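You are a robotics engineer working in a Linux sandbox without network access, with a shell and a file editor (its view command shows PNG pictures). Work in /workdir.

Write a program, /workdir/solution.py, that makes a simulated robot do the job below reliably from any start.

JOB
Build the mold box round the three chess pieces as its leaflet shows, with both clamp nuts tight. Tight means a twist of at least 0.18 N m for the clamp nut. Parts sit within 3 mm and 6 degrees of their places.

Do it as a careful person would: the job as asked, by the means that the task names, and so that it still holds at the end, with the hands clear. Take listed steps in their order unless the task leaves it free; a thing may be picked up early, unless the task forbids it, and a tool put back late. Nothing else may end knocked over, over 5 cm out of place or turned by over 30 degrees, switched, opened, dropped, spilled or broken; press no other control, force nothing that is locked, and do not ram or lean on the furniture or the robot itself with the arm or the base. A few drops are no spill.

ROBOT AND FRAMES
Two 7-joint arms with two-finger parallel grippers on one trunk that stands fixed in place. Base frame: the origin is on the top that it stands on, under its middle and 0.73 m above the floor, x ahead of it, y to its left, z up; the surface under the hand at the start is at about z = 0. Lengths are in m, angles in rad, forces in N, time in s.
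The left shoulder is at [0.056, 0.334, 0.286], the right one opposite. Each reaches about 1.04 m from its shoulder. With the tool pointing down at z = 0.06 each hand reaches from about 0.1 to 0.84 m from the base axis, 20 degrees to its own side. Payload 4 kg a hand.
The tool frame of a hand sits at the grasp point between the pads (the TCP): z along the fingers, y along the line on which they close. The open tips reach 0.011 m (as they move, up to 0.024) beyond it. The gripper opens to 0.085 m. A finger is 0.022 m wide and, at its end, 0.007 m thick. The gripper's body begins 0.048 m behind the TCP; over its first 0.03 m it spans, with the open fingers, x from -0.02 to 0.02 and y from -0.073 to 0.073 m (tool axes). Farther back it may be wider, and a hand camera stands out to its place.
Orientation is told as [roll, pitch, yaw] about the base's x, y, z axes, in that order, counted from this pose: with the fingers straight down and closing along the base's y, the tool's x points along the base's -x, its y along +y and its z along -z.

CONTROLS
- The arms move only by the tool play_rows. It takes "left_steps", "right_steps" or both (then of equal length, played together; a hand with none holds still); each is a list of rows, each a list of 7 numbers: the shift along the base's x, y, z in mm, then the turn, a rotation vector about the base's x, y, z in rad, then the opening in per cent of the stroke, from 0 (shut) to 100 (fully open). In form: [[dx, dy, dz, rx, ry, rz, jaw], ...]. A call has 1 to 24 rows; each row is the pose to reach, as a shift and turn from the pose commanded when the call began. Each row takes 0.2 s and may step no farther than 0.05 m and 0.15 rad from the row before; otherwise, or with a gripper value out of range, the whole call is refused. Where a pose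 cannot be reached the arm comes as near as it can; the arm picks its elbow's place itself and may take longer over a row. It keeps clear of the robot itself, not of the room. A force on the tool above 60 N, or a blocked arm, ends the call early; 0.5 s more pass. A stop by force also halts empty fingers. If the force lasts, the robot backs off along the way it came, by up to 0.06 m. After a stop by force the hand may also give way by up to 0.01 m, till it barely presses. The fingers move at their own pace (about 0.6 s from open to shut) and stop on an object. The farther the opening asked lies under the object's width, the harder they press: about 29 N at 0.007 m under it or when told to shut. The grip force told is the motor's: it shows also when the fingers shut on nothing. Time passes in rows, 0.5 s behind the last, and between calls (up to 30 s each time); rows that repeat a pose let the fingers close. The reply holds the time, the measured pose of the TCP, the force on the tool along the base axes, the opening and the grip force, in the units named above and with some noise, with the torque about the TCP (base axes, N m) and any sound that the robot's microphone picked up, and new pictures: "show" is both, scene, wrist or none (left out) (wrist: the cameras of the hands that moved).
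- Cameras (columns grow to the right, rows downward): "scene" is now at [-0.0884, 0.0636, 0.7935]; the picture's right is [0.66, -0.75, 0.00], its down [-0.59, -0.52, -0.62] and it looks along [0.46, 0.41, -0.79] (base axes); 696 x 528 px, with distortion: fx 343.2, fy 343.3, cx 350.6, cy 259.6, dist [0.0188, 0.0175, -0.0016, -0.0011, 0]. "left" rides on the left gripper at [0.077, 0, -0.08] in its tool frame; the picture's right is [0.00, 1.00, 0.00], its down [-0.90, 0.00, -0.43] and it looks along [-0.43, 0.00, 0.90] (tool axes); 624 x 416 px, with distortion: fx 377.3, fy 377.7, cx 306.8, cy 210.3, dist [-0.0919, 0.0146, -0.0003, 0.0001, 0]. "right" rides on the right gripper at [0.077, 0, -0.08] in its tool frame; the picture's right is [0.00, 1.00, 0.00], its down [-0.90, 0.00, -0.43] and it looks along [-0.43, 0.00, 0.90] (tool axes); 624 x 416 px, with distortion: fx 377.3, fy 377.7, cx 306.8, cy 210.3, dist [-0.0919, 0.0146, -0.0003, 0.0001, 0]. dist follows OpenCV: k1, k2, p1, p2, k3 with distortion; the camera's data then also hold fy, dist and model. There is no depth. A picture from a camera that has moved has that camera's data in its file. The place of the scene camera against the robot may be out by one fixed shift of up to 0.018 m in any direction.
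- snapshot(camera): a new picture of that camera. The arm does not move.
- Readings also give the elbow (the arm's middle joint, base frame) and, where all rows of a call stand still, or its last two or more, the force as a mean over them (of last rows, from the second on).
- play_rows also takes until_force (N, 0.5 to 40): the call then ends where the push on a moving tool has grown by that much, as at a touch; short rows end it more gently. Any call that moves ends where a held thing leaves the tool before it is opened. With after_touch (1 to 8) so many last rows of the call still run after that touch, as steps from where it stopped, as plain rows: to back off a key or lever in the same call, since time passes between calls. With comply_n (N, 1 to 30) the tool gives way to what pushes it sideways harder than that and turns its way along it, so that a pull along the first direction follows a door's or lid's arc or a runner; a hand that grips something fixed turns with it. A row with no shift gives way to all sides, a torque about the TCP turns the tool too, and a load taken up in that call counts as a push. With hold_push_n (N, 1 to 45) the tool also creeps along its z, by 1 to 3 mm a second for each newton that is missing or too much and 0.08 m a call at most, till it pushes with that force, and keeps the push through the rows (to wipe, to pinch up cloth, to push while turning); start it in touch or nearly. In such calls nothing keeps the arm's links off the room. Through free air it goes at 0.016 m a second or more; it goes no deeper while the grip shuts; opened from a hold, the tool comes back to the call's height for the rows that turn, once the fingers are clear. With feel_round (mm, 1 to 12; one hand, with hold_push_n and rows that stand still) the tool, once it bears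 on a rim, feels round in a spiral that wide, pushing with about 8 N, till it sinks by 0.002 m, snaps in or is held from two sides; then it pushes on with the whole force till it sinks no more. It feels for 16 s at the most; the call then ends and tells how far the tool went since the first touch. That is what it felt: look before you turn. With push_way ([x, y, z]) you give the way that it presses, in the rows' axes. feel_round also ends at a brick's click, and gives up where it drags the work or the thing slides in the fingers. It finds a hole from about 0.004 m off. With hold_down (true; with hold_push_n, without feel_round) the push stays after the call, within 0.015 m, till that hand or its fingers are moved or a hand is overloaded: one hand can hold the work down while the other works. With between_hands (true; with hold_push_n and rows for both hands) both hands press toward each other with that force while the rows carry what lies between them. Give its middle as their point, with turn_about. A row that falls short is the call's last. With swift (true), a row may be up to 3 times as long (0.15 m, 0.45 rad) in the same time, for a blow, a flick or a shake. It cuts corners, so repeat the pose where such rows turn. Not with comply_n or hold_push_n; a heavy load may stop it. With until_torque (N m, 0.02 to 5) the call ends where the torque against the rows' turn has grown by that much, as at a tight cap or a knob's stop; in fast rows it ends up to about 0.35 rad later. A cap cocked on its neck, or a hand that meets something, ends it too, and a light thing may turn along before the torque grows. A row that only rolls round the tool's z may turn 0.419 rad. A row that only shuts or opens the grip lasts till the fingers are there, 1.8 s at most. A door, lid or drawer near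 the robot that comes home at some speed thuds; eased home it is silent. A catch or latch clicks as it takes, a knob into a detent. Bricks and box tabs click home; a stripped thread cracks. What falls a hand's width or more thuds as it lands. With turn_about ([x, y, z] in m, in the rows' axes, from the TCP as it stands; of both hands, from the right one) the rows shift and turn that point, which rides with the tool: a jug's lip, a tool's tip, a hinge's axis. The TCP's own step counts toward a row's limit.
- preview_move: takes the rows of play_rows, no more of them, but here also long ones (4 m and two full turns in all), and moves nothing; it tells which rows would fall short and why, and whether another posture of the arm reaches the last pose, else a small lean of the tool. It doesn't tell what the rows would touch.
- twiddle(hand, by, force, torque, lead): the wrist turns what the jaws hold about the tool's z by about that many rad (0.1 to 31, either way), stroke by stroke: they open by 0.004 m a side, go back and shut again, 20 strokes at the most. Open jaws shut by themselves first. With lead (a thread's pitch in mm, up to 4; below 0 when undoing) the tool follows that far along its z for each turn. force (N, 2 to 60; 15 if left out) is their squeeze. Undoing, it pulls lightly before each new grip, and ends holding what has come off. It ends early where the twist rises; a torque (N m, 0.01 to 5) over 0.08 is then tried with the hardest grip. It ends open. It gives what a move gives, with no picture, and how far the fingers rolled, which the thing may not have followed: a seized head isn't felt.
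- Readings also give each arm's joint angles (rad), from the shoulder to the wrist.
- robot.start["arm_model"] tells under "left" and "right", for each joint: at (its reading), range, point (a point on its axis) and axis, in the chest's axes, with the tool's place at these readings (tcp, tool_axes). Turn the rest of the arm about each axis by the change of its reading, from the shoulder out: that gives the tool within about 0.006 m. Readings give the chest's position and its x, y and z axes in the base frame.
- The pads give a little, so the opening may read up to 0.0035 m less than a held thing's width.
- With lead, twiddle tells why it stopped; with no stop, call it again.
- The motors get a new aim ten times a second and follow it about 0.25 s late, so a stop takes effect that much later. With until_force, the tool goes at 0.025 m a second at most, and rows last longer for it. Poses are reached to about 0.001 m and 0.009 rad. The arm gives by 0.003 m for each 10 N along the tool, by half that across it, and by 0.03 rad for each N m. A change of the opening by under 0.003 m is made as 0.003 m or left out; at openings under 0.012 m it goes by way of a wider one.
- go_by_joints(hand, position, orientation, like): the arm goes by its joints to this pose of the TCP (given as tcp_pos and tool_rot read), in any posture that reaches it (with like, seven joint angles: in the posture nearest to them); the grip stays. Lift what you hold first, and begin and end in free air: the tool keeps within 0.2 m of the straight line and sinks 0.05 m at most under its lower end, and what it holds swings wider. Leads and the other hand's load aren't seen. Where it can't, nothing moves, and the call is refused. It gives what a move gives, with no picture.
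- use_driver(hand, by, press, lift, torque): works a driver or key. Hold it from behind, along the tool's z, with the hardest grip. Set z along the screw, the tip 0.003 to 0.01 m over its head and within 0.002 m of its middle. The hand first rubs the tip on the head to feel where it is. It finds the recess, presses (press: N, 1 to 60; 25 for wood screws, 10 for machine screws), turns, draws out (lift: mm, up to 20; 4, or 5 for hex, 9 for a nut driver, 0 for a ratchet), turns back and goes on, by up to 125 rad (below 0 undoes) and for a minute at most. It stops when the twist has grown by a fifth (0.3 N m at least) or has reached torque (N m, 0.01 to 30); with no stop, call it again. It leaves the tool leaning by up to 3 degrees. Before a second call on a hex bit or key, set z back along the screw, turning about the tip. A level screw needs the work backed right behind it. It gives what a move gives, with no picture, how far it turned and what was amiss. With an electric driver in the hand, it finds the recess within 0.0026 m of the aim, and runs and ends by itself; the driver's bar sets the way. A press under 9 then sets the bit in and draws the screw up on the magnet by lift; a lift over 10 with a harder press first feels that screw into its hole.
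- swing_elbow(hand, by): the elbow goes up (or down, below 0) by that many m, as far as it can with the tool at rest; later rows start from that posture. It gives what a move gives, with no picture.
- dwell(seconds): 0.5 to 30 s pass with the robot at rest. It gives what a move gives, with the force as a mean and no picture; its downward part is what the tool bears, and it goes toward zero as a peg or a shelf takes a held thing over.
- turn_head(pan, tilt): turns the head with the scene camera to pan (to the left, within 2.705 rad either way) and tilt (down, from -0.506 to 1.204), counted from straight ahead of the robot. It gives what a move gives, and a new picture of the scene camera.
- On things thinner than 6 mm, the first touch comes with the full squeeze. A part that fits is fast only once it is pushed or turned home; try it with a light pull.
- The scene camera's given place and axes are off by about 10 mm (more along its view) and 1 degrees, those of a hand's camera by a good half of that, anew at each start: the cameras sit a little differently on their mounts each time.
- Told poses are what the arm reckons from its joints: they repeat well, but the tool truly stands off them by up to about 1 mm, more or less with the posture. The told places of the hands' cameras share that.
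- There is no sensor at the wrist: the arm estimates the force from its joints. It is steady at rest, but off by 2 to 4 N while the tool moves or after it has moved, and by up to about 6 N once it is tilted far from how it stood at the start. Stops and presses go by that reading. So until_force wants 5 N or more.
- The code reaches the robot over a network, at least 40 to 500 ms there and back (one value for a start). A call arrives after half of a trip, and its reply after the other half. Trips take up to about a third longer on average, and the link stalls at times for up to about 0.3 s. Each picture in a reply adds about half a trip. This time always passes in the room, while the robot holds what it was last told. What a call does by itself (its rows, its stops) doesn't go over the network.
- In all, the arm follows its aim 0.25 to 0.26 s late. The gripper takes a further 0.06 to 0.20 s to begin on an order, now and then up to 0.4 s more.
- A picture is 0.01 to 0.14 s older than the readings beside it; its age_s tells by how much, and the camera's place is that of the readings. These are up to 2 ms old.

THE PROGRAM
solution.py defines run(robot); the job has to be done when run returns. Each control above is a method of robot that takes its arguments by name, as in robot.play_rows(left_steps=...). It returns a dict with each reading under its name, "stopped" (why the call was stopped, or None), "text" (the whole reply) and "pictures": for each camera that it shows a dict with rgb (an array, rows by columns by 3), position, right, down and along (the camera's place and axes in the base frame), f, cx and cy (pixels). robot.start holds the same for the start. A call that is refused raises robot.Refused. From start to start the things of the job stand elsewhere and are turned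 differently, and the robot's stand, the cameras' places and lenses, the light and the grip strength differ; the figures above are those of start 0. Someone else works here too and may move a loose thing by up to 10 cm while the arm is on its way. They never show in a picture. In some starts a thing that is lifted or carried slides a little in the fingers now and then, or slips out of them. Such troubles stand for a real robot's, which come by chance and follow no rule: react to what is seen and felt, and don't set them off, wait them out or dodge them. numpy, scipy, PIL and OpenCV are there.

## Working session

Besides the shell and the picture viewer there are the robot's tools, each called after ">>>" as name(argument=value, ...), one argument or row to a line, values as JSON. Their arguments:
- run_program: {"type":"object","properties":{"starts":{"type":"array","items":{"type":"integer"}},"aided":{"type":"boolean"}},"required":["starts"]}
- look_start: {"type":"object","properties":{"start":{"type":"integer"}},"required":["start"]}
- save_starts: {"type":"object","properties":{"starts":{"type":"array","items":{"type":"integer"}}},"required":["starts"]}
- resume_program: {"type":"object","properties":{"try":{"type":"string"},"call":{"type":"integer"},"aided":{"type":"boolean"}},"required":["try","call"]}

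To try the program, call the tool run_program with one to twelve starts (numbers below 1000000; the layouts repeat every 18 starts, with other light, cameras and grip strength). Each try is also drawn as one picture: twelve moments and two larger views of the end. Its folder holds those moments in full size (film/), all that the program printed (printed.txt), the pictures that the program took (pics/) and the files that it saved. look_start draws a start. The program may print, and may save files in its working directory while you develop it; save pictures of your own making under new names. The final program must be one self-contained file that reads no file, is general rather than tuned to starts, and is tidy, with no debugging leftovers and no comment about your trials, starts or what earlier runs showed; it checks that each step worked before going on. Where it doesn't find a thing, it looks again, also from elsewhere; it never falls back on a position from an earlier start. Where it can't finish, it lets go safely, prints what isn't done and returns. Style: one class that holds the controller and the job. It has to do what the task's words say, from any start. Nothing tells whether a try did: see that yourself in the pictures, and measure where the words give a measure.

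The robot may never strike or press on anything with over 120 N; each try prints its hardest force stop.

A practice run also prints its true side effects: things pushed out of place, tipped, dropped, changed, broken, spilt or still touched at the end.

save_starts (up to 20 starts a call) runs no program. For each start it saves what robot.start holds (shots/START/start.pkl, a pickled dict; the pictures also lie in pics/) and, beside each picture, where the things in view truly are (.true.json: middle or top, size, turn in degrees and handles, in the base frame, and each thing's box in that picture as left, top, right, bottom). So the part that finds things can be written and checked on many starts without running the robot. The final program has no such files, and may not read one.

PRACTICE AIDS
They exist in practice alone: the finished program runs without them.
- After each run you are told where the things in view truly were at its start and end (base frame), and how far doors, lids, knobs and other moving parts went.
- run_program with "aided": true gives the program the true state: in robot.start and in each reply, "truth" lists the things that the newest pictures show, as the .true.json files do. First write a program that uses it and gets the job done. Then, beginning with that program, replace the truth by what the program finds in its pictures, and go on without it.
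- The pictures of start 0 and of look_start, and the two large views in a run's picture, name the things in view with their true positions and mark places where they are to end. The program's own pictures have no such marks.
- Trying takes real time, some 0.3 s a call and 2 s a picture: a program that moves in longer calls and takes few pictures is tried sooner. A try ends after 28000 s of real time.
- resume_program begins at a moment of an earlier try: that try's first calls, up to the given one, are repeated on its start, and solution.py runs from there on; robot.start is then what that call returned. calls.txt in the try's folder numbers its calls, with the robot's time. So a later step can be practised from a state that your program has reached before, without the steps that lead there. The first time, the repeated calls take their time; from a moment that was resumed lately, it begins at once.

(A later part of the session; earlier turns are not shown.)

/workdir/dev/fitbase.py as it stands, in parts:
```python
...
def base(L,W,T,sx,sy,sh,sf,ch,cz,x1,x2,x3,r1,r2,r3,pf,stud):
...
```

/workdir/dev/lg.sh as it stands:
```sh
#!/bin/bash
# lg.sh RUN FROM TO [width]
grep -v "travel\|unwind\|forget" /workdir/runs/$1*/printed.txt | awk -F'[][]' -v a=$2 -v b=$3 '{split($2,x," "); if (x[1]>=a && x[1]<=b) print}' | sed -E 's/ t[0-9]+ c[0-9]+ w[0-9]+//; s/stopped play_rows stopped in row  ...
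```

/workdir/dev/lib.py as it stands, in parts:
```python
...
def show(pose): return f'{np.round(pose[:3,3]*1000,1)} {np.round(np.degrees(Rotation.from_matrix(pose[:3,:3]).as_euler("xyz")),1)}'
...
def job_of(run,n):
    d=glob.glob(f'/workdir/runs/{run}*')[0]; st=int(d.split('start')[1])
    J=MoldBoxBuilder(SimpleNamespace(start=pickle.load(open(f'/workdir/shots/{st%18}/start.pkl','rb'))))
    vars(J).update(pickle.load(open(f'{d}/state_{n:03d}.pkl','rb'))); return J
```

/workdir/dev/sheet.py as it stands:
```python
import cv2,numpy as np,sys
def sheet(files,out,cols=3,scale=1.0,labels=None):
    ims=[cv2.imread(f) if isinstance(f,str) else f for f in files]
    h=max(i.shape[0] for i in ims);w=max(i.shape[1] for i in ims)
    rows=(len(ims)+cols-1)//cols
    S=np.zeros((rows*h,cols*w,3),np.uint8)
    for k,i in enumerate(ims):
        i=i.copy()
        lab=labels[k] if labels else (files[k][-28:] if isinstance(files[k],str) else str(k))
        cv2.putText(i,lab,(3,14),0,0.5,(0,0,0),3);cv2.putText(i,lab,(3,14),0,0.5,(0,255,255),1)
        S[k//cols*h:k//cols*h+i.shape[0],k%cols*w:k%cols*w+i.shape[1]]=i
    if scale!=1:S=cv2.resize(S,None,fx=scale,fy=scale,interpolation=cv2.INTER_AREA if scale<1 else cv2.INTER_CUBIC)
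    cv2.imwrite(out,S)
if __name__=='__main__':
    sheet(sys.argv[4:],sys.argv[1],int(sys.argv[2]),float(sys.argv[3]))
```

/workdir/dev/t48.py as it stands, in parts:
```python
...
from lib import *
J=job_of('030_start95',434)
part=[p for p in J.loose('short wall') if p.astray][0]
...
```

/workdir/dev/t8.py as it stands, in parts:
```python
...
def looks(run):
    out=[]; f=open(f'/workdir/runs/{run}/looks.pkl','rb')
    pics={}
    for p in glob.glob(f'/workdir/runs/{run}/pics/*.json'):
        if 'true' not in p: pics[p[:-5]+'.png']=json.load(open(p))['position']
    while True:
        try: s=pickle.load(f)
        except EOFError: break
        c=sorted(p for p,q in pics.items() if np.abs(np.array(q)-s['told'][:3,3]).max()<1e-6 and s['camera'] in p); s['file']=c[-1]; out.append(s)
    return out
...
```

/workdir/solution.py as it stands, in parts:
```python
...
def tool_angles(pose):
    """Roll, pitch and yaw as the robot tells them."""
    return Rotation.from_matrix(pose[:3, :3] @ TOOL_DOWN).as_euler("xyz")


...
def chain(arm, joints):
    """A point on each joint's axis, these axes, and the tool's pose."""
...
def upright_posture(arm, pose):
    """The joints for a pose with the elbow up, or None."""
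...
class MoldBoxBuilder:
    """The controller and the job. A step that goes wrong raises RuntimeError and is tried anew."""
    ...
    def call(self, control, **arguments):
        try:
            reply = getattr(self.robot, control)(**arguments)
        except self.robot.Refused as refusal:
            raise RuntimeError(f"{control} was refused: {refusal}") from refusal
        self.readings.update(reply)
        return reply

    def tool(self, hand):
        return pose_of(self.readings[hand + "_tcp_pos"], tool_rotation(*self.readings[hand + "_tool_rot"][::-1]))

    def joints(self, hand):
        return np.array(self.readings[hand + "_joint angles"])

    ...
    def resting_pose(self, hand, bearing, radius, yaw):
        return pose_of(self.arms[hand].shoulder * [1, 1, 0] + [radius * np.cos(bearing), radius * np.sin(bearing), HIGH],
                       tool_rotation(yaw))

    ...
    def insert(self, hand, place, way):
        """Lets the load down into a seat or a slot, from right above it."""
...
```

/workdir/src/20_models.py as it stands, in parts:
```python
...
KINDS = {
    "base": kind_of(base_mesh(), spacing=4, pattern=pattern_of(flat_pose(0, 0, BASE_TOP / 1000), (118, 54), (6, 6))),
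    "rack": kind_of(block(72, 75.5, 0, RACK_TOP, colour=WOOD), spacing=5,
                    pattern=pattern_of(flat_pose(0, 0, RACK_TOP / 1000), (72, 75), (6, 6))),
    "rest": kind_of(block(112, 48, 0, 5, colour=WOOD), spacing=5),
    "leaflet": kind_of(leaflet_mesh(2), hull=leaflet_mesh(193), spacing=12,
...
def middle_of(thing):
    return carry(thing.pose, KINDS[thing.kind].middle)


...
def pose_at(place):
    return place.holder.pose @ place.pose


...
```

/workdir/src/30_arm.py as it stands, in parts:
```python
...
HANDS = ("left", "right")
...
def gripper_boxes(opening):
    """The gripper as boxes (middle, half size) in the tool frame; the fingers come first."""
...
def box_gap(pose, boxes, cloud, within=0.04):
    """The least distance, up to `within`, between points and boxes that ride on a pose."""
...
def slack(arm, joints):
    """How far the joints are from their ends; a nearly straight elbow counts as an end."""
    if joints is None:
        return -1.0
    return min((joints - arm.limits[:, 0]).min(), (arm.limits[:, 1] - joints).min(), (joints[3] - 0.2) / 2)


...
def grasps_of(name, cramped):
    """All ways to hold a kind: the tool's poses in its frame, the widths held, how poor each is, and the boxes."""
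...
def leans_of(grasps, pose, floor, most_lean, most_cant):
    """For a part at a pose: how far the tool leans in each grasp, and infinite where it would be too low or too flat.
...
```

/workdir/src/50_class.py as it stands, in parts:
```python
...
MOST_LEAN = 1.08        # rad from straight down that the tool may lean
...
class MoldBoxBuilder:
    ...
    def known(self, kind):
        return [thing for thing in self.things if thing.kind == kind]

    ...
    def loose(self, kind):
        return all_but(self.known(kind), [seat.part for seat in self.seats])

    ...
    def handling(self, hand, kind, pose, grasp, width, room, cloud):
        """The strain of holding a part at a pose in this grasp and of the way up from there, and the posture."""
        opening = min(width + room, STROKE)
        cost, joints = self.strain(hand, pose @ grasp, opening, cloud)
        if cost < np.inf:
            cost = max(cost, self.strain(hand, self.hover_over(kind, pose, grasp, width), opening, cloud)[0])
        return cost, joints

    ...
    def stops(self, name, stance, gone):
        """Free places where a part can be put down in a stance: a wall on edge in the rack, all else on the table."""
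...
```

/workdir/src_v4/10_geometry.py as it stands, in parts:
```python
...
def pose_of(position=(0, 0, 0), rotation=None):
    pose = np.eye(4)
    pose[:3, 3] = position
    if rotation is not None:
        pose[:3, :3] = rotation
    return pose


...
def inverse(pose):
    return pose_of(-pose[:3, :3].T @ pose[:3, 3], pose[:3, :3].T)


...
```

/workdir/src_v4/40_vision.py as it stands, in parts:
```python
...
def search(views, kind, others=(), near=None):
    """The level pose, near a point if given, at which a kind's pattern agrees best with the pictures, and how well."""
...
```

```bash
cd /workdir && awk -F'[][]' '{split($2,x," "); if (x[1]>=60 && x[1]<=130) print}' runs/031_start109/printed.txt | grep -E "travel|unwind|SWING|plan" | sed -E 's/ c[0-9]+ w[0-9]+//; s/ +/ /g' | cut -c1-150 | tail -22; echo ......; awk -F'[][]' '{split($2,x," "); if (x[1]>=295 && x[1]<=400) print}' runs/031_start109/printed.txt | grep -E "travel|unwind|SWING|plan|approached|measure|deliv|picked" | sed -E 's/ c[0-9]+ w[0-9]+//; s/ +/ /g' | cut -c1-170 | head -50; sed -n 138,141p runs/031_start109/calls.txt | cut -c1-400
```

```text
[ 65 t205] travel left [0.541 0.63 0.321] [ 0. 0.3 -2.21] J [-0.52 0.42 -0.05 1.32 0.16 1.13 -0.5 ]
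[ 67 t208] travel left [0.721 0.422 0.321] [ 0. 0.3 -2.99] J [-0.25 0.69 -0.28 0.9 0.22 1.27 -0.13]
[ 69 t212] travel left [0.722 0.202 0.321] [0. 0.31 2.9 ] J [ 0.02 0.71 -0.39 0.87 0.28 1.28 -0.08]
[ 71 t216] travel left [0.645 0.594 0.306] [ 0. 0.6 -2.6] J [-0.46 0.43 -0.12 1.5 0.25 0.64 -0.32]
[ 74 t222] travel left [ 0.363 -0.001 0.321] [0. 0.31 1.72] J [ 0.06 0.25 -0.78 1.66 0. 1.05 0.61]
[ 77 t231] travel left [0.358 0.862 0.321] [ 0. 0.31 -1.81] J [-0.87 0.52 0.25 1.18 -0.05 1.17 -0.24]
[ 81 t242] travel left [ 0.199 -0.01 0.321] [-0. 0.3 0.94] J [ 0.3 0.11 -0.7 1.78 -0.23 1.18 1.3 ]
[ 85 t254] travel left [0.158 0.862 0.321] [ 0. 0.31 -1.81] J [-1.03 0.36 0.54 1.46 -0.27 1.08 0.28]
[ 87 t260] travel left [0.494 0.075 0.306] [0. 0.6 2.11] J [-0.01 0.2 -0.36 1.84 -0.48 0.69 1. ]
[ 89 t266] travel left [0.445 0.834 0.306] [ 0. 0.6 -2.6] J [-0.85 0.45 0.32 1.48 -0.65 0.8 0.92]
[ 93 t277] travel left [-0.001 0.47 0.321] [-0. 0.3 0.94] J [-1.23 -0.23 0.28 2.05 0.22 1.58 -2.61]
[ 96 t290] unwind left [ 1.12 0.2 -0.09 1.27 0.01 1.67 -0.01]
[ 97 t292] unwind left [ 1.12 0.2 -0.09 1.27 0.01 1.67 -0.01]
[ 98 t294] unwind left [ 1.12 0.2 -0.09 1.27 0.01 1.67 -0.01]
[ 99 t299] travel left [0.01 0.16 0.321] [ 0. 0.3 -0.64] J [ 1.39 -0.18 -0.04 2.03 -0.23 1.52 2.38]
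[103 t311] travel left [-0.072 0.644 0.321] [ 0. 0.31 -2.6 ] J [-0.14 -0.13 2.04 1.8 -0.19 1.3 1.69]
[107 t327] travel left [0.286 0.196 0.16 ] [0. 0.01 0.15] J [ 2.69 -0.21 2.09 2.31 0.26 0.75 2.21]
[108 t327] plan rook [0.275 0.191] 1.28 left lean 10/10 w27 -> base [0.37 0.469 0.011] tilt 0
[110 t337] travel left [0.277 0.189 0.166] [ 0. -0.17 2.36] J [ 2.94 -0.32 2.22 2.17 0.32 0.97 -0.14]
[120 t365] travel left [0.371 0.471 0.166] [ 0. -0.18 -1.84] J [ 2.07 -0.4 2.51 1.97 0.12 0.96 -0.91]
[128 t377] plan bishop [0.267 0.289] 2.04 left lean 10/10 w18 -> base [0.37 0.427 0.011] tilt 0
[130 t388] travel left [0.269 0.288 0.162] [-0. -0.17 2.88] J [ 2.42 -0.21 2.15 2.3 0.22 0.91 -0.16]
......
[295 t766] picked post width 0.0198 grip [19.2 0.3 65.4] [-160. -0.2 90. ]
[296 t770] travel left [0.333 0.366 0.18 ] [ 0. -0.35 -1.57] J [-0.26 0.21 0.28 2.17 -0.44 0.99 -0.76]
[302 t780] delivered post base [334.1 361.7 8. ] [0. 0. 0.1]
[304 t782] plan post [0.1 0.225] 2.51 right lean 20/20 w20 -> table [0.18 0.2 0. ] tilt 0
[306 t800] unwind left [-1.54 -0.09 0.06 1.58 0.01 1.65 -0. ]
[309 t810] travel right [0.112 0.225 0.185] [-0. -0.35 3.13] J [ 1.24 0.74 -0.09 1.22 -0.3 1.28 -1.22]
[310 t810] measure post True [ 99.8 224.1 0.1] [-0. -0. 89.4] 
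[311 t814] travel right [0.111 0.224 0.157] [-0. -0.35 3.13] J [ 1.25 0.78 -0.09 1.26 -0.29 1.22 -1.21]
[312 t814] measure post True [100.2 224.2 0.1] [-0. -0.1 89.5] 
[313 t818] travel right [0.112 0.224 0.185] [-0. -0.35 3.13] J [ 1.25 0.74 -0.09 1.22 -0.29 1.28 -1.23]
[314 t818] measure post True [100.1 224.3 0.1] [-0. -0. 89.7] 
[314 t818] approached post [0.1 0.224] 2.02 right lean 20/20 w20 -> table [0.18 0.2 0. ] tilt 0
[320 t832] picked post width 0.0198 grip [14.4 -0. 73.2] [160. 0. -90.]
[321 t834] travel right [0.19 0.195 0.186] [ 0. -0.35 2.62] J [ 1.14 0.62 0.01 1.45 -0.4 1.08 -1.46]
[324 t842] delivered post table [179.9 200.3 0. ] [ 0. 0. 60.]
[325 t845] plan post [0.18 0.2 ] 0.51 right lean 0/0 w20 -> table [0.18 0.2 0. ] tilt 0
[326 t854] travel right [0.18 0.2 0.181] [0. 0. 2.62] J [ 1.45 0.65 0.19 1.35 -0.12 1.15 -1.78]
[327 t854] measure post True [179.8 200.5 -0. ] [ 0. -0. 61.1] 
[327 t854] approached post [0.18 0.201] 0.50 right lean 0/0 w20 -> table [0.18 0.2 0. ] tilt 0
[333 t867] picked post width 0.0198 grip [-0.2 0.4 69.8] [180. 0.2 -89.6]
[334 t869] travel right [0.18 0.201 0.182] [ 0. -0. 2.63] J [ 1.45 0.66 0.18 1.34 -0.12 1.16 -1.77]
[337 t877] delivered post table [179.9 200.3 0. ] [ 0. 0. 60.]
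[338 t879] plan post [0.18 0.2 ] 0.49 right lean 0/0 w20 -> table [0.18 0.2 0. ] tilt 0
[339 t889] travel right [0.18 0.2 0.181] [0. 0. 2.62] J [ 1.45 0.66 0.18 1.33 -0.12 1.16 -1.78]
[340 t889] measure post True [179.5 200.5 0. ] [-0. -0. 61.4] 
[340 t889] approached post [0.179 0.201] 0.50 right lean 0/0 w20 -> table [0.18 0.2 0. ] tilt 0
[346 t902] picked post width 0.0198 grip [ 0.3 -0.3 70.2] [-179.9 0.1 -89.6]
[347 t904] travel right [0.18 0.2 0.182] [0. 0. 2.62] J [ 1.45 0.65 0.18 1.34 -0.12 1.16 -1.78]
[350 t912] delivered post table [179.9 200.3 0. ] [ 0. 0. 60.]
[351 t915] plan post [0.18 0.2 ] 0.49 right lean 0/0 w20 -> table [0.18 0.2 0. ] tilt 0
[352 t924] travel right [0.18 0.2 0.181] [0. 0. 2.62] J [ 1.45 0.66 0.18 1.34 -0.12 1.16 -1.78]
[353 t924] measure post True [179.3 200.5 -0.1] [ 0. -0. 61.] 
[353 t924] approached post [0.179 0.201] 0.50 right lean 0/0 w20 -> table [0.18 0.2 0. ] tilt 0
[359 t937] picked post width 0.0198 grip [ 0.4 -0.8 70.1] [-179.8 0.3 -89.7]
[360 t939] travel right [0.179 0.2 0.182] [0.01 0. 2.62] J [ 1.45 0.66 0.18 1.34 -0.12 1.16 -1.78]
[363 t947] delivered post table [179.9 200.3 0. ] [ 0. 0. 60.]
[364 t950] plan post [0.18 0.2 ] 0.49 right lean 0/0 w20 -> table [0.18 0.2 0. ] tilt 0
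[365 t958] travel right [0.18 0.2 0.181] [0. 0. 2.62] J [ 1.44 0.65 0.18 1.35 -0.12 1.15 -1.78]
[366 t958] measure post True [179.5 198.4 -0. ] [ 0. -0. 61.1] 
[366 t958] approached post [0.179 0.198] 0.50 right lean 0/0 w20 -> table [0.18 0.2 0. ] tilt 0
[372 t972] picked post width 0.0198 grip [ 0.4 -0.5 69.6] [179.8 -0.1 -89.8]
[373 t974] travel right [0.18 0.2 0.182] [-0. -0. 2.62] J [ 1.46 0.65 0.2 1.35 -0.13 1.15 -1.77]
[376 t982] delivered post table [179.9 200.3 0. ] [ 0. 0. 60.]
[377 t984] plan post [0.18 0.2 ] 0.49 right lean 0/0 w20 -> table [0.18 0.2 0. ] tilt 0
[378 t993] travel right [0.18 0.2 0.181] [0. 0. 2.62] J [ 1.46 0.66 0.2 1.33 -0.13 1.16 -1.78]
[379 t993] measure post True [179.1 200.3 -0. ] [ 0. -0. 61.6] 
[379 t993] approached post [0.179 0.2 ] 0.50 right lean 0/0 w20 -> table [0.18 0.2 0. ] tilt 0
[385 t1006] picked post width 0.0198 grip [ 0.5 0.4 70.4] [180. -0.1 -90.2]
[386 t1008] travel right [0.18 0.201 0.182] [-0. -0. 2.62] J [ 1.46 0.65 0.2 1.35 -0.13 1.15 -1.78]
[389 t1016] delivered post table [179.9 200.3 0. ] [ 0. 0. 60.]
138 412.0 s play_rows
139 419.1 s play_rows
140 420.9 s swing_elbow
141 425.3 s play_rows
```

```bash
cd /workdir && cat dev/build.sh dev/resume.py && cat > dev/x_swing.py <<'EOF'


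def run(robot):
    np.set_printoptions(precision=2, suppress=True, linewidth=200)
    import pickle
    J = MoldBoxBuilder.__new__(MoldBoxBuilder)
    J.robot, J.readings = robot, dict(robot.start)
    arms = pickle.loads(bytes.fromhex(_ARMS))
    J.arms = arms
    hand = "left"
    print(J.joints(hand), J.tool(hand)[:3, 3], arms[hand].limits.T)
    def go(pose, like):
        try:
            r = J.call("go_by_joints", hand=hand, position=pose[:3, 3].tolist(), orientation=tool_angles(pose).tolist(), like=list(map(float, like)))
            print("ok", np.array(like), J.joints(hand), r["text"][-150:].replace("\n", "|")); return True
        except RuntimeError as e:
            print("REFUSED", np.array(like), e); return False
    pose = J.resting_pose(hand, 0.445, 0.4, 0.445 + np.pi)
    like = upright_posture(arms[hand], pose)
    if go(pose, like): return
    now = J.joints(hand)
    for t in (0.25, 0.5, 0.75, 1.0):
        q = now + t * (like - now)
        p = chain(arms[hand], q)[2]
        print(t, p[:3, 3], tool_angles(p))
        go(p, q)
EOF
python3 - <<'EOF'
import sys; sys.path.insert(0,'/workdir/dev')
from lib import *
J=job_of('031_start109',128)
s=open('/workdir/dev/x_swing.py').read()
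open('/workdir/dev/x_swing2.py','w').write(s+f'\n_ARMS="{pickle.dumps(J.arms).hex()}"\n')
EOF
dev/build.sh x_swing2.py && tail -c 200 solution.py
```

```text
#!/bin/bash
cd /workdir; cat src/*.py > solution.py; for h in "$@"; do cat dev/$h >> solution.py; done; python3 -c "import ast;ast.parse(open('solution.py').read())"
import sys,glob,base64,zlib
run,n=sys.argv[1],int(sys.argv[2])
d=glob.glob(f"/workdir/runs/{run}*")[0]
b=base64.b64encode(zlib.compress(open(f"{d}/state_{n:03d}.pkl","rb").read())).decode()
open("/workdir/dev/res.py","w").write(f"\n_RESUME = ({n}, {b!r})\n")
print(d,len(b))
aed33f000000000000000000000000000000000000000000000000000000000000f03f947494626838680a680d4b008594680f87945294284b014b03859468178943180c015d87ac66b03fe415a13b3555d5bf9be61da7e848d23f947494627562752e"
```

>>> resume_program(
  try="031_start109",
  call=138,
)

```text
start 109: the program ran to its end; ended at 419 s after 5 calls; force stops 0; side effects: cm bishop is still touched; picture: runs/032_start109/film.png
truly, at the start (base frame, m): mold base middle [0.37, 0.43, 0.049], turned -90.0 degrees; resin rook middle [0.275, 0.191, 0.025], turned -145.0 degrees; resin bishop middle [0.268, 0.287, 0.028], turned 178.0 degrees; resin pawn middle [0.582, 0.168, 0.022], turned 27.0 degrees; corner post middle [0.101, 0.225, 0.035], turned 89.0 degrees; corner post middle [0.22, 0.238, 0.035], turned -94.0 degrees; corner post middle [0.411, 0.182, 0.035], turned 76.0 degrees; corner post middle [0.454, 0.501, 0.035], turned -99.0 degrees; long wall middle [0.375, 0.725, 0.035], turned 0.0 degrees; long wall middle [0.375, 0.645, 0.035], turned 0.0 degrees; short wall middle [0.375, 0.685, 0.035], turned 0.0 degrees; short wall middle [0.375, 0.605, 0.035], turned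 0.0 degrees; top frame middle [0.232, 0.446, 0.016], turned -90.0 degrees; clamp nut middle [0.144, 0.358, 0.007], turned -180.0 degrees; small thumb nut middle [0.321, -0.202, 0.084], turned -90.0 degrees; cracked grey wheel middle [0.26, -0.08, 0.005], turned -90.0 degrees
truly, at the end (base frame, m): mold base middle [0.37, 0.43, 0.049], turned -90.0 degrees; resin rook middle [0.37, 0.47, 0.036], turned -40.0 degrees; resin bishop middle [0.423, 0.509, 0.395], turned -157.0 degrees; resin pawn middle [0.582, 0.168, 0.022], turned 27.0 degrees; corner post middle [0.101, 0.225, 0.035], turned 89.0 degrees; corner post middle [0.22, 0.238, 0.035], turned -94.0 degrees; corner post middle [0.411, 0.182, 0.035], turned 76.0 degrees; corner post middle [0.454, 0.501, 0.035], turned -99.0 degrees; long wall middle [0.375, 0.725, 0.035], turned 0.0 degrees; long wall middle [0.375, 0.645, 0.035], turned 0.0 degrees; short wall middle [0.375, 0.685, 0.035], turned 0.0 degrees; short wall middle [0.375, 0.605, 0.035], turned 0.0 degrees; top frame middle [0.232, 0.446, 0.016], turned -90.0 degrees; clamp nut middle [0.144, 0.358, 0.007], turned -180.0 degrees; leaflet middle [0.588, 0.455, 0.133], turned -90.0 degrees; white insert carton middle [0.005, -0.715, 0.01], turned 4.0 degrees
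[ 2.53 -0.3   2.08  1.28  0.27  1.71 -0.41] [0.45 0.26 0.42] [[-3.05 -2.2  -3.05  0.03 -3.05 -2.04 -3.05]
 [ 3.05  2.2   3.05  2.53  3.05  2.04  3.05]]
REFUSED [-0.46  0.21  0.    1.25  0.    1.67  0.02] go_by_joints was refused: it found no way there; nothing moved
0.25 [0.43 0.33 0.49] [ 0.03  0.16 -3.  ]
ok [ 1.78 -0.18  1.56  1.28  0.2   1.7  -0.31] [ 1.78 -0.18  1.56  1.28  0.2   1.7  -0.3 ] 531, -0.292, 0.7051]|chest position: [-0.0, -0.0, 0.2857]|chest axes: [[1.0, 0.0, 0.0], [0.0, 1.0, 0.0], [0.0, 0.0, 1.0]]|head pan, tilt: [0.843, 1.0]
0.5 [0.42 0.37 0.5 ] [-0.05  0.22 -2.91]
ok [ 1.03 -0.05  1.04  1.27  0.14  1.69 -0.2 ] [ 1.02 -0.04  1.03  1.27  0.13  1.69 -0.19] 531, -0.292, 0.7051]|chest position: [-0.0, -0.0, 0.2857]|chest axes: [[1.0, 0.0, 0.0], [0.0, 1.0, 0.0], [0.0, 0.0, 1.0]]|head pan, tilt: [0.843, 1.0]
0.75 [0.43 0.43 0.47] [-0.1   0.13 -2.82]
ok [ 0.29  0.08  0.52  1.26  0.07  1.68 -0.09] [ 0.31  0.09  0.55  1.26  0.06  1.68 -0.09] 531, -0.292, 0.7051]|chest position: [-0.0, -0.0, 0.2857]|chest axes: [[1.0, 0.0, 0.0], [0.0, 1.0, 0.0], [0.0, 0.0, 1.0]]|head pan, tilt: [0.843, 1.0]
1.0 [0.42 0.51 0.42] [-0.   0.  -2.7]
ok [-0.46  0.21  0.    1.25  0.    1.67  0.02] [-0.44  0.21  0.03  1.26 -0.    1.67  0.02] 531, -0.292, 0.7051]|chest position: [-0.0, -0.0, 0.2857]|chest axes: [[1.0, 0.0, 0.0], [0.0, 1.0, 0.0], [0.0, 0.0, 1.0]]|head pan, tilt: [0.843, 1.0]
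```

```bash
cd /workdir && cat > dev/t49.py <<'EOF'
# grasps on flat walls: pad position against the true wall
import sys,re; sys.path.insert(0,'/workdir/dev')
from lib import *
for run in ['030_start95','030_start98','030_start90','030_start94','030_start103','030_start106','030_start96','030_start104','030_start93','030_start105']:
    txt=open(f'/workdir/runs/{run}/printed.txt').read().split('\n')
    f=open(f'/workdir/runs/{run}/looks.pkl','rb'); looks={}
    while True:
        try: s=pickle.load(f); looks[s['n']]=s
        except EOFError: break
    k=0
    for i,l in enumerate(txt):
        if 'approached' in l and 'wall' in l and re.search(r' w6[12] ',l):
            sh=[m for m in txt[i+1:i+4] if 'shows' in m]
            if not sh: continue
            n=int(sh[0][1:4]); s=looks.get(n)
            if s is None: continue
            res=[m for m in txt[i+1:i+9] if 'picked' in m or 'TROUBLE' in m][0]
            part=[t for t in s['things'] if t['astray']][0]
            T=s['tool']; rel=inverse(T)@part['pose']@pose_of(KINDS[part['kind']].middle)
            print(run[4:],n,part['kind'][:5],re.search(r'lean \S+ w\d+',l).group(),'mid in tool',np.round(rel[:3,3]*1000,1),'z',round(middle_of(SimpleNamespace(**part))[2]*1000,1),'|',re.search(r'err.*\]',sh[0]).group() if 'err' in sh[0] else '', '|',res[res.index(']')+2:][:48])
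            k+=1
            if k>=6: break
EOF
python3 dev/t49.py
```

```text
start95 439 short lean 0/0 w61 mid in tool [24.7  0.3 33.1] z 2.8 | err [-0.1  1.3 -0.2] | TROUBLE RuntimeError('the fingers did not close 
start95 464 short lean 1/1 w62 mid in tool [-8.6 -0.  34.5] z 3.4 | err [-0.4  0.5  0.2] | picked short wall width 0.0607 grip [-9.7 31.  1
start95 485 short lean 0/0 w62 mid in tool [ 9.8  0.5 33.2] z 2.7 | err [ 0.1  0.6 -0.3] | picked short wall width 0.0607 grip [  9.8 -31.2
start95 506 short lean 0/0 w61 mid in tool [24.5 -0.4 34.1] z 2.7 | err [ 49.  -68.6  -0.3] | TROUBLE RuntimeError('the short wall is not wher
start95 527 short lean 1/1 w62 mid in tool [-10.1   0.5  34.5] z 2.9 | err [-1.2  0.4 -0.1] | TROUBLE RuntimeError('the fingers did not close 
start95 556 short lean 1/1 w62 mid in tool [-9.3  0.9 34. ] z 3.0 | err [-0.4  0.1 -0. ] | TROUBLE RuntimeError('the fingers did not close 
start98 241 short lean 1/1 w62 mid in tool [-9.6 -0.5 33.5] z 3.1 | err [-1.1  0.5  0.1] | TROUBLE RuntimeError('the fingers did not close 
start98 266 short lean 1/1 w61 mid in tool [-24.2   0.5  35.9] z 3.4 | err [0.9 0.1 0.2] | TROUBLE RuntimeError('the fingers did not close 
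start98 294 short lean 1/1 w62 mid in tool [ 9.7  0.1 33.4] z 2.8 | err [-2.1 -0.2 -0.2] | TROUBLE RuntimeError('the fingers did not close 
start98 316 short lean 1/1 w61 mid in tool [24.9 -0.3 34.7] z 3.3 | err [-1.2  0.6  0.2] | TROUBLE RuntimeError('the fingers did not close 
start90 268 short lean 0/0 w62 mid in tool [-9.3  0.1 33.5] z 2.7 | err [-0.2 -0.  -0.2] | picked short wall width 0.0621 grip [ -9.6 -30.7
start90 289 short lean 1/1 w61 mid in tool [ 4.9 -1.1 33.8] z 3.0 | err [ 0.1 -0.6 -0. ] | picked short wall width 0.0608 grip [35.4  0.3 1
start90 308 short lean 0/0 w61 mid in tool [-24.9  -1.   33.8] z 2.7 | err [-0.5  0.  -0.3] | picked short wall width 0.0621 grip [ 6.2  1.  1
start90 328 short lean 1/1 w61 mid in tool [ 5.5  0.5 33.3] z 3.0 | err [-0.5 -1.3 -0. ] | picked short wall width 0.0608 grip [-25.4  -0.6
start90 347 short lean 0/0 w61 mid in tool [-24.6  -0.4  34. ] z 2.7 | err [ 0.1  0.1 -0.3] | picked short wall width 0.0621 grip [-56.    0.5
start90 367 short lean 1/1 w61 mid in tool [ 4.5 -0.1 34.2] z 3.0 | err [ 0.1 -0.9 -0. ] | picked short wall width 0.0608 grip [-26.3  -0.1
start94 518 short lean 1/1 w61 mid in tool [-24.8   0.3  34.6] z 2.9 | err [ 0.1 -0.5  0.1] | picked short wall width 0.0608 grip [ 6.4  0.3 1
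start94 538 short lean 1/1 w61 mid in tool [-25.   -0.2  34.5] z 3.0 | err [ 0.1 -0.6  0.1] | picked short wall width 0.0608 grip [ 6.7  0.5 1
start94 558 short lean 1/1 w61 mid in tool [-24.8  -0.1  33.5] z 2.9 | err [ 0.6 -1.1  0. ] | TROUBLE RuntimeError('the fingers did not close 
start94 580 short lean 1/1 w61 mid in tool [24.9  0.8 34.4] z 2.8 | err [-0.3  0.2 -0.2] | picked short wall width 0.0608 grip [55.9 -0.9 1
start94 600 short lean 1/1 w62 mid in tool [ 9.9 -0.8 33.9] z 2.9 | err [-0.  -1.  -0.2] | TROUBLE RuntimeError('the fingers did not close 
start94 621 short lean 1/1 w61 mid in tool [24.4  0.2 34. ] z 3.0 | err [-0.2  0.1 -0. ] | picked short wall width 0.0608 grip [55.5 -0.4 1
start103 320 short lean 1/0 w61 mid in tool [14.6  0.2 34. ] z 2.8 | err [ 0.7  0.5 -0.3] | picked short wall width 0.0608 grip [45.4  0.1 1
start103 341 short lean 0/1 w62 mid in tool [ 9.2  0.4 33.4] z 2.8 | err [-0.8  1.1 -0.2] | picked short wall width 0.0619 grip [  9.9 -31.4
start103 364 short lean 0/0 w61 mid in tool [24.4  0.4 33.7] z 2.6 | err [ 0.6 -0.1 -0.3] | picked short wall width 0.0608 grip [-6.3  0.2 1
start103 385 short lean 1/1 w61 mid in tool [24.7  0.2 33.8] z 2.9 | err [ 0.2  0.7 -0.2] | picked short wall width 0.0608 grip [54.8  0.3 1
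start103 407 short lean 0/0 w61 mid in tool [24.8  1.  32.9] z 2.7 | err [ 0.4  0.7 -0.3] | picked short wall width 0.0608 grip [55.  -1.  1
start103 428 short lean 1/1 w62 mid in tool [ 9.9  0.5 33.4] z 2.9 | err [-0.1  1.8 -0.1] | picked short wall width 0.0619 grip [ 9.8 30.7 1
start106 305 short lean 1/1 w62 mid in tool [-9.   0.1 33.4] z 3.2 | err [-1.8  1.5  0.4] | picked short wall width 0.0612 grip [-10.9 -31. 
start106 326 short lean 0/0 w62 mid in tool [-9.2  0.9 33.2] z 2.7 | err [-0.5  0.7 -0.3] | picked short wall width 0.0624 grip [-9.8 31.  1
start106 346 short lean 0/0 w62 mid in tool [-9.3 -0.6 34.1] z 2.8 | err [-0.2 -0.  -0.3] | picked short wall width 0.062 grip [-9.8 31.1 17
start106 366 short lean 0/0 w62 mid in tool [-9.1 -0.1 33.1] z 2.7 | err [-0.2  0.4 -0.3] | picked short wall width 0.0612 grip [-9.2 31.3 1
start106 386 short lean 0/0 w62 mid in tool [-9.9 -0.1 32.9] z 2.7 | err [ 0.3 -0.5 -0.3] | picked short wall width 0.0616 grip [ -8.8 -30.5
start106 406 short lean 2/2 w62 mid in tool [-9.3  0.2 34.9] z 3.8 | err [-1.6  0.3  0.7] | picked short wall width 0.0612 grip [ -7.9 -30.9
start96 310 long  lean 30/60 w62 mid in tool [-2.9 -0.  44.3] z 2.8 | err [-0.2 -0.1 -0.2] | picked long wall width 0.062 grip [-11.8  31.1  
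start104 349 long  lean 40/50 w62 mid in tool [20.9 -0.1 30.5] z 2.8 | err [-0.3  0.4 -0.2] | picked long wall width 0.0619 grip [ 9.1 31.1 17
start104 395 long  lean 30/60 w62 mid in tool [ 2.1 -1.1 46.2] z 20.4 | err [-0.2  1.3 -0.7] | picked long wall width 0.0619 grip [ 11.6 -30.4 
start93 330 long  lean 40/50 w62 mid in tool [20.5  0.3 31.1] z 2.9 | err [-0.4  0.2 -0.1] | picked long wall width 0.062 grip [  9.7 -30.5  
start105 324 long  lean 40/50 w62 mid in tool [ 1.4  0.6 46.9] z 2.8 | err [ 0.8  0.5 -0.2] | picked long wall width 0.0619 grip [-9.8 30.6 32
```

```bash
cd /workdir && cat > dev/t48.py <<'EOF'
import sys; sys.path.insert(0,'/workdir/dev')
from lib import *
for run,n in (('030_start95',434),('030_start90',263),('030_start94',513),('030_start103',315),('030_start106',300)):
    ns=sorted(int(f[-7:-4]) for f in glob.glob(f'/workdir/runs/{run}/state_???.pkl')); n=min(ns,key=lambda m:abs(m-n))
    J=job_of(run,n); name='short wall'; kind=KINDS[name]
    part=[p for p in J.loose(name) if p.astray][0]
    g=grasps_of(name,False)
    print(run,n,show(part.pose),'base',show(J.base.pose),'rack',show(J.known('rack')[0].pose))
    for slot in J.stops(name,np.eye(3),[part]):
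        print(' slot',pose_at(slot)[:3,3])
        l0=leans_of(g,part.pose,0,MOST_LEAN,0.7)
        for hand in HANDS:
            cloud=J.cloud(hand,[part]); seen=set()
            for way in kind.turns:
                end=pose_at(slot)@way
                l1=leans_of(g,end,0,MOST_LEAN,0.1)
                for k in np.flatnonzero(l0+l1<np.inf):
                    T=end@g.poses[k]; key=T.round(3).tobytes()
                    a=J.handling(hand,kind,part.pose,g.poses[k],g.widths[k],g.room,cloud)[0]
                    b=J.handling(hand,kind,end,g.poses[k],g.widths[k],g.room,cloud)[0]
                    gap=box_gap(T,gripper_boxes(g.widths[k]+g.room),cloud); sl=slack(J.arms[hand],upright_posture(J.arms[hand],T))
                    if key not in seen and hand=='left': print('   ',hand,g.widths[k],'lean',round(np.degrees(l0[k])),round(np.degrees(l1[k])),'z',T[:3,2].round(1),'x',T[:3,0].round(1),'pick',round(a,1),'place',round(b,1),'gap',round(gap*1000,1),'slack',round(sl,2))
                    seen.add(key)
    break
EOF
python3 -W ignore dev/t48.py | head -60
```

```text
030_start95 434 [ 306.8 -186.4    2.6] [89.6 -0.2 75.5] base [372.7  52.6   0. ] [   0.     0.  -104.8] rack [375.3 266.    0. ] [ 0.   0.  -0.2]
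 slot [0.3751 0.206  0.004 ]
    left 0.061 lean 50 40 z [-0.  -0.6 -0.8] x [ 0.   0.8 -0.6] pick inf place inf gap -10.7 slack 0.27
    left 0.061 lean 40 50 z [-0.  -0.8 -0.6] x [-0.  -0.6  0.8] pick inf place inf gap -11.2 slack -0.01
    left 0.061 lean 40 50 z [-0.  -0.8 -0.6] x [ 0.   0.6 -0.8] pick inf place inf gap -16.5 slack 0.33
    left 0.061 lean 30 60 z [-0.  -0.9 -0.5] x [-0.  -0.5  0.9] pick 0.8 place inf gap -18.0 slack -0.09
    left 0.061 lean 30 60 z [-0.  -0.9 -0.5] x [-0.  -0.5  0.9] pick 0.6 place inf gap -24.9 slack -0.07
    left 0.061 lean 40 50 z [-0.  -0.8 -0.6] x [-0.  -0.6  0.8] pick inf place inf gap -11.5 slack -0.04
    left 0.061 lean 50 40 z [-0.  -0.6 -0.8] x [ 0.   0.8 -0.6] pick inf place inf gap -18.3 slack 0.27
    left 0.061 lean 50 40 z [-0.  -0.6 -0.8] x [ 0.   0.8 -0.6] pick inf place inf gap -3.0 slack 0.27
    left 0.061 lean 40 50 z [-0.  -0.8 -0.6] x [-0.  -0.6  0.8] pick inf place inf gap -7.8 slack 0.02
    left 0.061 lean 40 50 z [-0.  -0.8 -0.6] x [ 0.   0.6 -0.8] pick inf place inf gap -16.0 slack 0.32
    left 0.061 lean 30 60 z [-0.  -0.9 -0.5] x [-0.  -0.5  0.9] pick inf place inf gap -11.5 slack -0.07
    left 0.061 lean 40 50 z [-0.  -0.8 -0.6] x [-0.  -0.6  0.8] pick inf place inf gap -14.5 slack -0.07
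    left 0.061 lean 50 40 z [-0.  -0.6 -0.8] x [ 0.   0.8 -0.6] pick inf place inf gap -18.9 slack 0.28
    left 0.061 lean 50 40 z [ 0.   0.6 -0.8] x [-0.  -0.8 -0.6] pick inf place inf gap -18.2 slack 0.73
    left 0.061 lean 40 50 z [ 0.   0.8 -0.6] x [0.  0.6 0.8] pick inf place inf gap -13.8 slack 0.23
    left 0.061 lean 40 50 z [ 0.   0.8 -0.6] x [-0.  -0.6 -0.8] pick inf place inf gap -19.4 slack 0.74
    left 0.061 lean 30 60 z [ 0.   0.9 -0.5] x [0.  0.5 0.9] pick 0.8 place inf gap -19.9 slack 0.19
    left 0.061 lean 30 60 z [ 0.   0.9 -0.5] x [0.  0.5 0.9] pick 0.6 place inf gap -20.0 slack 0.19
    left 0.061 lean 40 50 z [ 0.   0.8 -0.6] x [0.  0.6 0.8] pick inf place inf gap -20.0 slack 0.22
    left 0.061 lean 50 40 z [ 0.   0.6 -0.8] x [-0.  -0.8 -0.6] pick inf place inf gap -17.8 slack 0.73
    left 0.061 lean 50 40 z [ 0.   0.6 -0.8] x [-0.  -0.8 -0.6] pick inf place inf gap -11.4 slack 0.73
    left 0.061 lean 40 50 z [ 0.   0.8 -0.6] x [0.  0.6 0.8] pick inf place inf gap -11.7 slack 0.24
    left 0.061 lean 40 50 z [ 0.   0.8 -0.6] x [-0.  -0.6 -0.8] pick inf place inf gap -18.7 slack 0.74
    left 0.061 lean 30 60 z [ 0.   0.9 -0.5] x [0.  0.5 0.9] pick inf place inf gap -15.8 slack 0.2
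    left 0.061 lean 40 50 z [ 0.   0.8 -0.6] x [0.  0.6 0.8] pick inf place inf gap -19.9 slack 0.21
    left 0.061 lean 50 40 z [ 0.   0.6 -0.8] x [-0.  -0.8 -0.6] pick inf place inf gap -20.0 slack 0.73
    left 0.061 lean 41 50 z [-0.  -0.8 -0.6] x [-0.  -0.6  0.8] pick 0.2 place inf gap -11.2 slack -0.01
    left 0.061 lean 31 60 z [-0.  -0.9 -0.5] x [-0.  -0.5  0.9] pick 0.2 place inf gap -18.0 slack -0.09
    left 0.061 lean 41 50 z [-0.  -0.8 -0.6] x [-0.  -0.6  0.8] pick 0.2 place inf gap -7.8 slack 0.02
    left 0.061 lean 31 60 z [-0.  -0.9 -0.5] x [-0.  -0.5  0.9] pick 0.2 place inf gap -11.5 slack -0.07
    left 0.061 lean 31 60 z [ 0.   0.9 -0.5] x [0.  0.5 0.9] pick 0.2 place inf gap -20.0 slack 0.19
    left 0.061 lean 41 50 z [ 0.   0.8 -0.6] x [0.  0.6 0.8] pick 0.2 place inf gap -20.0 slack 0.22
    left 0.061 lean 51 40 z [ 0.   0.6 -0.8] x [-0.  -0.8 -0.6] pick 0.3 place inf gap -17.8 slack 0.73
    left 0.061 lean 41 50 z [ 0.   0.8 -0.6] x [0.  0.6 0.8] pick 0.2 place inf gap -19.9 slack 0.21
    left 0.061 lean 51 40 z [ 0.   0.6 -0.8] x [-0.  -0.8 -0.6] pick 0.3 place inf gap -20.0 slack 0.73
```

```bash
cd /workdir && dev/lg.sh 030_start104 345 400 150 | grep -v "sits\|plan "; echo ==== 93; dev/lg.sh 030_start93 328 392 150 | grep -v "plan "
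```

```text
[346] shows long wall True [-1. -0.6 0. ] err [ 0.3 0.6 -0.2] yaw -0 tilt 90
[346] measure long wall True [ 347.5 -195.3 2.6] [ 89.6 -0.1 174.9] err [ 0.3 0.6 -0.2] yaw -0 tilt 90
[346] approached long wall [ 0.348 -0.195] 4.87 right lean 40/50 w62 -> rack [0.345 0.285 0.066] tilt 90
[349] shows long wall True [-0.6 -0.2 0. ] err [-0.3 0.4 -0.2] yaw -0 tilt 90
[352] picked long wall width 0.0619 grip [ 9.1 31.1 17. ] [-89.6 -40. 179.7]
[355] track rack False [375.5 265.3 0. ] [ 0. 0. -0.1] 
[355] grip [ 9.7 31.9 18.4] [-89.4 -39.7 179.3] 0.84 680 0.45 w 0.0619 err [ 0.3 2.2 -0.9] yaw 1 tilt 90
[357] track rack False [375.5 265.3 0. ] [ 0. 0. -0.1] 
[357] grip [ 5.3 31.8 23.2] [ -90.2 -41. -179.9] 0.82 606 0.52 w 0.0619 err [ 0.8 3. -7. ] yaw 17 tilt 90
[359] TOUCH row 8 [0.375, 0.2654, 0.0842] [-0.8, -0.7, 1.9] 0.0619
[361] track rack False [375.5 265.3 0. ] [ 0. 0. -0.1] 
[361] grip [ 4.2 30.8 35.3] [ -90.2 -31.9 -180. ] 0.54 572 0.97 w 0.0619 err [ 0.1 10.5 -16.3] yaw -5 tilt 90
[363] track rack False [375.5 265.3 0. ] [ 0. 0. -0.1] 
[363] grip [ 4.2 30.8 35.3] [ -90.2 -31.9 -180. ] 0.55 528 1.0 w 0.0619 err [ -1.1 13.4 -13.7] yaw 28 tilt 90
[365] TOUCH row 9 [0.3755, 0.2551, 0.081] [0.3, 1.6, 2.5] 0.0619
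[365] inserted long wall rack [0.3, 1.6, 2.5]
[366] delivered long wall rack [344.6 285.4 66.5] [ 0.1 90. 0. ]
[367] filled [('long wall', array([-308.5, -12.9, 35. ]), 0, [0.004, 0.066]), ('long wall', array([-207.5, -14.5, 21. ]), 90, [0.018, 0.023])]
[377] examined ['long wall'] [0.376 0.285 0.066]
[388] SETTLE long wall [406.5 226.2 20.6] [-91.5 0.4 90.3] astray err [ 0.5 2.1 -1.2] yaw 0 tilt 90
[388] examined ['long wall'] [0.381 0.224 0.02 ]
[388] sought long wall
[392] shows long wall True [-0.1 -0.5 0.5] err [ 0.3 1.6 -0.6] yaw 0 tilt 90
[392] measure long wall True [406.3 225.8 21.2] [-91.5 0.4 90.3] err [ 0.3 1.6 -0.6] yaw 0 tilt 90
[392] approached long wall [0.406 0.226] 5.60 left lean 30/60 w62 -> rack [0.345 0.285 0.066] tilt 90
[395] shows long wall True [-0.5 -0.4 -0.1] err [-0.2 1.3 -0.7] yaw 0 tilt 90
[398] picked long wall width 0.0619 grip [ 11.6 -30.4 30. ] [ 89.9 29.7 -179.9]
==== 93
[330] shows long wall True [-0.4 -0. -0.2] err [-0.4 0.2 -0.1] yaw 180 tilt 90
[333] picked long wall width 0.062 grip [ 9.7 -30.5 16.8] [-89.9 40.4 -0. ]
[335] track rack False [324.3 714.6 0. ] [0. 0. 0.1] 
[335] grip [ 9.9 -30.7 18.6] [-89.9 40.3 0.2] 0.76 409 0.65 w 0.062 err [-0.6 -1. -0.9] yaw -133 tilt 90
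[337] track rack False [324.3 714.6 0. ] [0. 0. 0.1] 
[337] grip [ 9.7 -30.6 18. ] [-89.9 40.7 -0.1] 0.79 523 0.53 w 0.062 err [-0. -0.4 -0.9] yaw 180 tilt 89
[339] inserted long wall rack [2.9, -1.6, 3.5]
[340] delivered long wall rack [293.3 654.6 66.5] [-0.1 90. 0. ]
[341] filled [('long wall', array([-169.9, 5.4, 66. ]), 90, [0.004, 0.129])]
[349] SETTLE long wall [293.4 650.1 66.4] [-94.5 -84.3 -85.7] astray err [-0.6 0.1 0.2] yaw -176 tilt 90
[349] examined ['long wall'] [0.324 0.655 0.066]
[351] shows long wall True [0. 0. 0.] err [-0.6 0.1 0.2] yaw -176 tilt 90
[351] measure long wall True [293.4 650.1 66.4] [-94.5 -84.3 -85.7] err [-0.6 0.1 0.2] yaw -176 tilt 90
[351] approached long wall [0.293 0.65 ] 3.18 left lean 60/30 w5 -> base [0.356 0.48 0.016] tilt 0
[354] shows long wall True [ 2.4 -0.7 -0. ] err [ 1.8 -0.5 0.2] yaw -175 tilt 90
[358] picked long wall width 0.0048 grip [8.7 0.4 0.7] [ 0. 30. -179.9]
[362] track base True [319.6 479.9 0. ] [ 0. 0. -89.9] err [-0.4 -0.1 -0.5] yaw 0 tilt 0
[362] grip [8.7 0.4 0.7] [ 0. 30. -179.9] 0.92 206 0.35 w 0.0048 err [-1.3 22.3 -3.6] yaw -180 tilt 0
[364] track base True [319.6 479.7 0. ] [ 0. 0. -89.8] err [-0.4 -0.3 -0.5] yaw 0 tilt 0
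[364] grip [8.7 0.4 0.7] [ 0. 30. -179.9] 0.92 225 0.35 w 0.0048 err [-0.8 17.6 0.2] yaw -180 tilt 3
[366] TOUCH row 4 [0.3562, 0.4887, 0.1351] [1.6, 0.0, 0.3] 0.0048
[367] feel , 0.0, 0.0], [0.0, 1.0, 0.0], [0.0, 0.0, 1.0]] | head pan, tilt: [0.997, 1.0] | stopped in row 2 (left hand): it sank and bears again, or i
[367] stopped play_rows stopped in row 2 (left hand): it sank and bears again, or is held from two sides; the commanded pose is now the measured one [
[368] TOUCH row 4 [0.3589, 0.4919, 0.118] [2.9, -1.2, 1.7] 0.0048
[370] track base True [319. 480.1 0. ] [ 0. 0. -89.8] err [-1. 0.1 -0.5] yaw 0 tilt 0
[370] grip [8.7 0.4 0.7] [ 0. 30. -179.9] 0.92 217 0.33 w 0.0048 err [-0.8 20.8 -7.1] yaw 180 tilt 14
[372] track base True [319.4 480.1 0. ] [ 0. 0. -89.8] err [-0.6 0.1 -0.5] yaw 0 tilt 0
[372] grip [8.7 0.4 0.7] [ 0. 30. -179.9] 0.91 213 0.38 w 0.0048 err [-1. 21.5 -2.8] yaw -180 tilt 3
[374] TOUCH row 6 [0.3564, 0.489, 0.1305] [2.1, -0.1, -0.9] 0.0048
[375] feel , 0.0, 0.0], [0.0, 1.0, 0.0], [0.0, 0.0, 1.0]] | head pan, tilt: [0.997, 1.0] | stopped in row 2 (left hand): it sank and bears again, or i
[375] stopped play_rows stopped in row 2 (left hand): it sank and bears again, or is held from two sides; the commanded pose is now the measured one [
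[376] TOUCH row 14 [0.3545, 0.4918, 0.0847] [3.0, -2.1, 1.8] 0.0048
[376] inserted long wall base [3.0, -2.1, 1.8]
[377] delivered long wall base [355.4 480.2 16. ] [ 0. 0. -89.8]
[380] TOUCH row 4 [0.3546, 0.4906, 0.1049] [1.6, -2.4, 2.8] 0.0
[380] pressed 0.1049 [1.6, -2.4, 2.8]
[382] track base False [319.4 480.1 0. ] [ 0. 0. -89.8] err [-0.6 0.1 -0.5] yaw 0 tilt 0
[384] track base False [319.4 480.1 0. ] [ 0. 0. -89.8] err [-0.6 0.1 -0.5] yaw 0 tilt 0
[384] find_base left [320.3 535. 2.6] [ 6.5 0.3 -89.8] 0.37 226 1.31
[384] track base False [319.4 480.1 0. ] [ 0. 0. -89.8] err [-0.6 0.1 -0.5] yaw 0 tilt 0
[388] track base False [319.4 480.1 0. ] [ 0. 0. -89.8] err [-0.6 0.1 -0.5] yaw 0 tilt 0
[388] find_base left [310.3 481.2 9.1] [ 0.8 0.9 -103.8] 0.19 323 1.64
[388] track base False [319.4 480.1 0. ] [ 0. 0. -89.8] err [-0.6 0.1 -0.5] yaw 0 tilt 0
[392] track base True [319.8 479.9 0. ] [ 0. 0. -89.8] err [-0.2 -0.1 -0.5] yaw 0 tilt 0
[392] sits pawn [0.039 0. ] None
[392] sits post [-0.068 -0.036] False
[392] sits post [ 0.068 -0.036] False
[392] sits post [0.068 0.036] False
[392] sits short wall [-0.068 0. ] False
```

```bash
cd /workdir && ls runs/030_start104/d35[5-7]* runs/030_start104/d36[1-3]* runs/030_start93/d33[5-7]* runs/030_start93/d36[2-4]* runs/030_start96/d31*grip* runs/030_start105/d3[23]*grip*; python3 dev/sheet.py v/a.jpg 3 0.55 runs/030_start104/d355_grip.jpg runs/030_start104/d357_grip.jpg runs/030_start104/d361_grip.jpg runs/030_start93/d337_grip.jpg runs/030_start93/d362_grip.jpg $(ls runs/030_start105/d3[23]*grip* | sed -n 2p)
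```

```text
runs/030_start104/d355_grip.jpg
runs/030_start104/d357_grip.jpg
runs/030_start104/d361_grip.jpg
runs/030_start104/d363_grip.jpg
runs/030_start105/d330_grip.jpg
runs/030_start105/d332_grip.jpg
runs/030_start93/d335_grip.jpg
runs/030_start93/d337_grip.jpg
runs/030_start93/d362_grip.jpg
runs/030_start93/d364_grip.jpg
runs/030_start96/d315_grip.jpg
runs/030_start96/d317_grip.jpg
```

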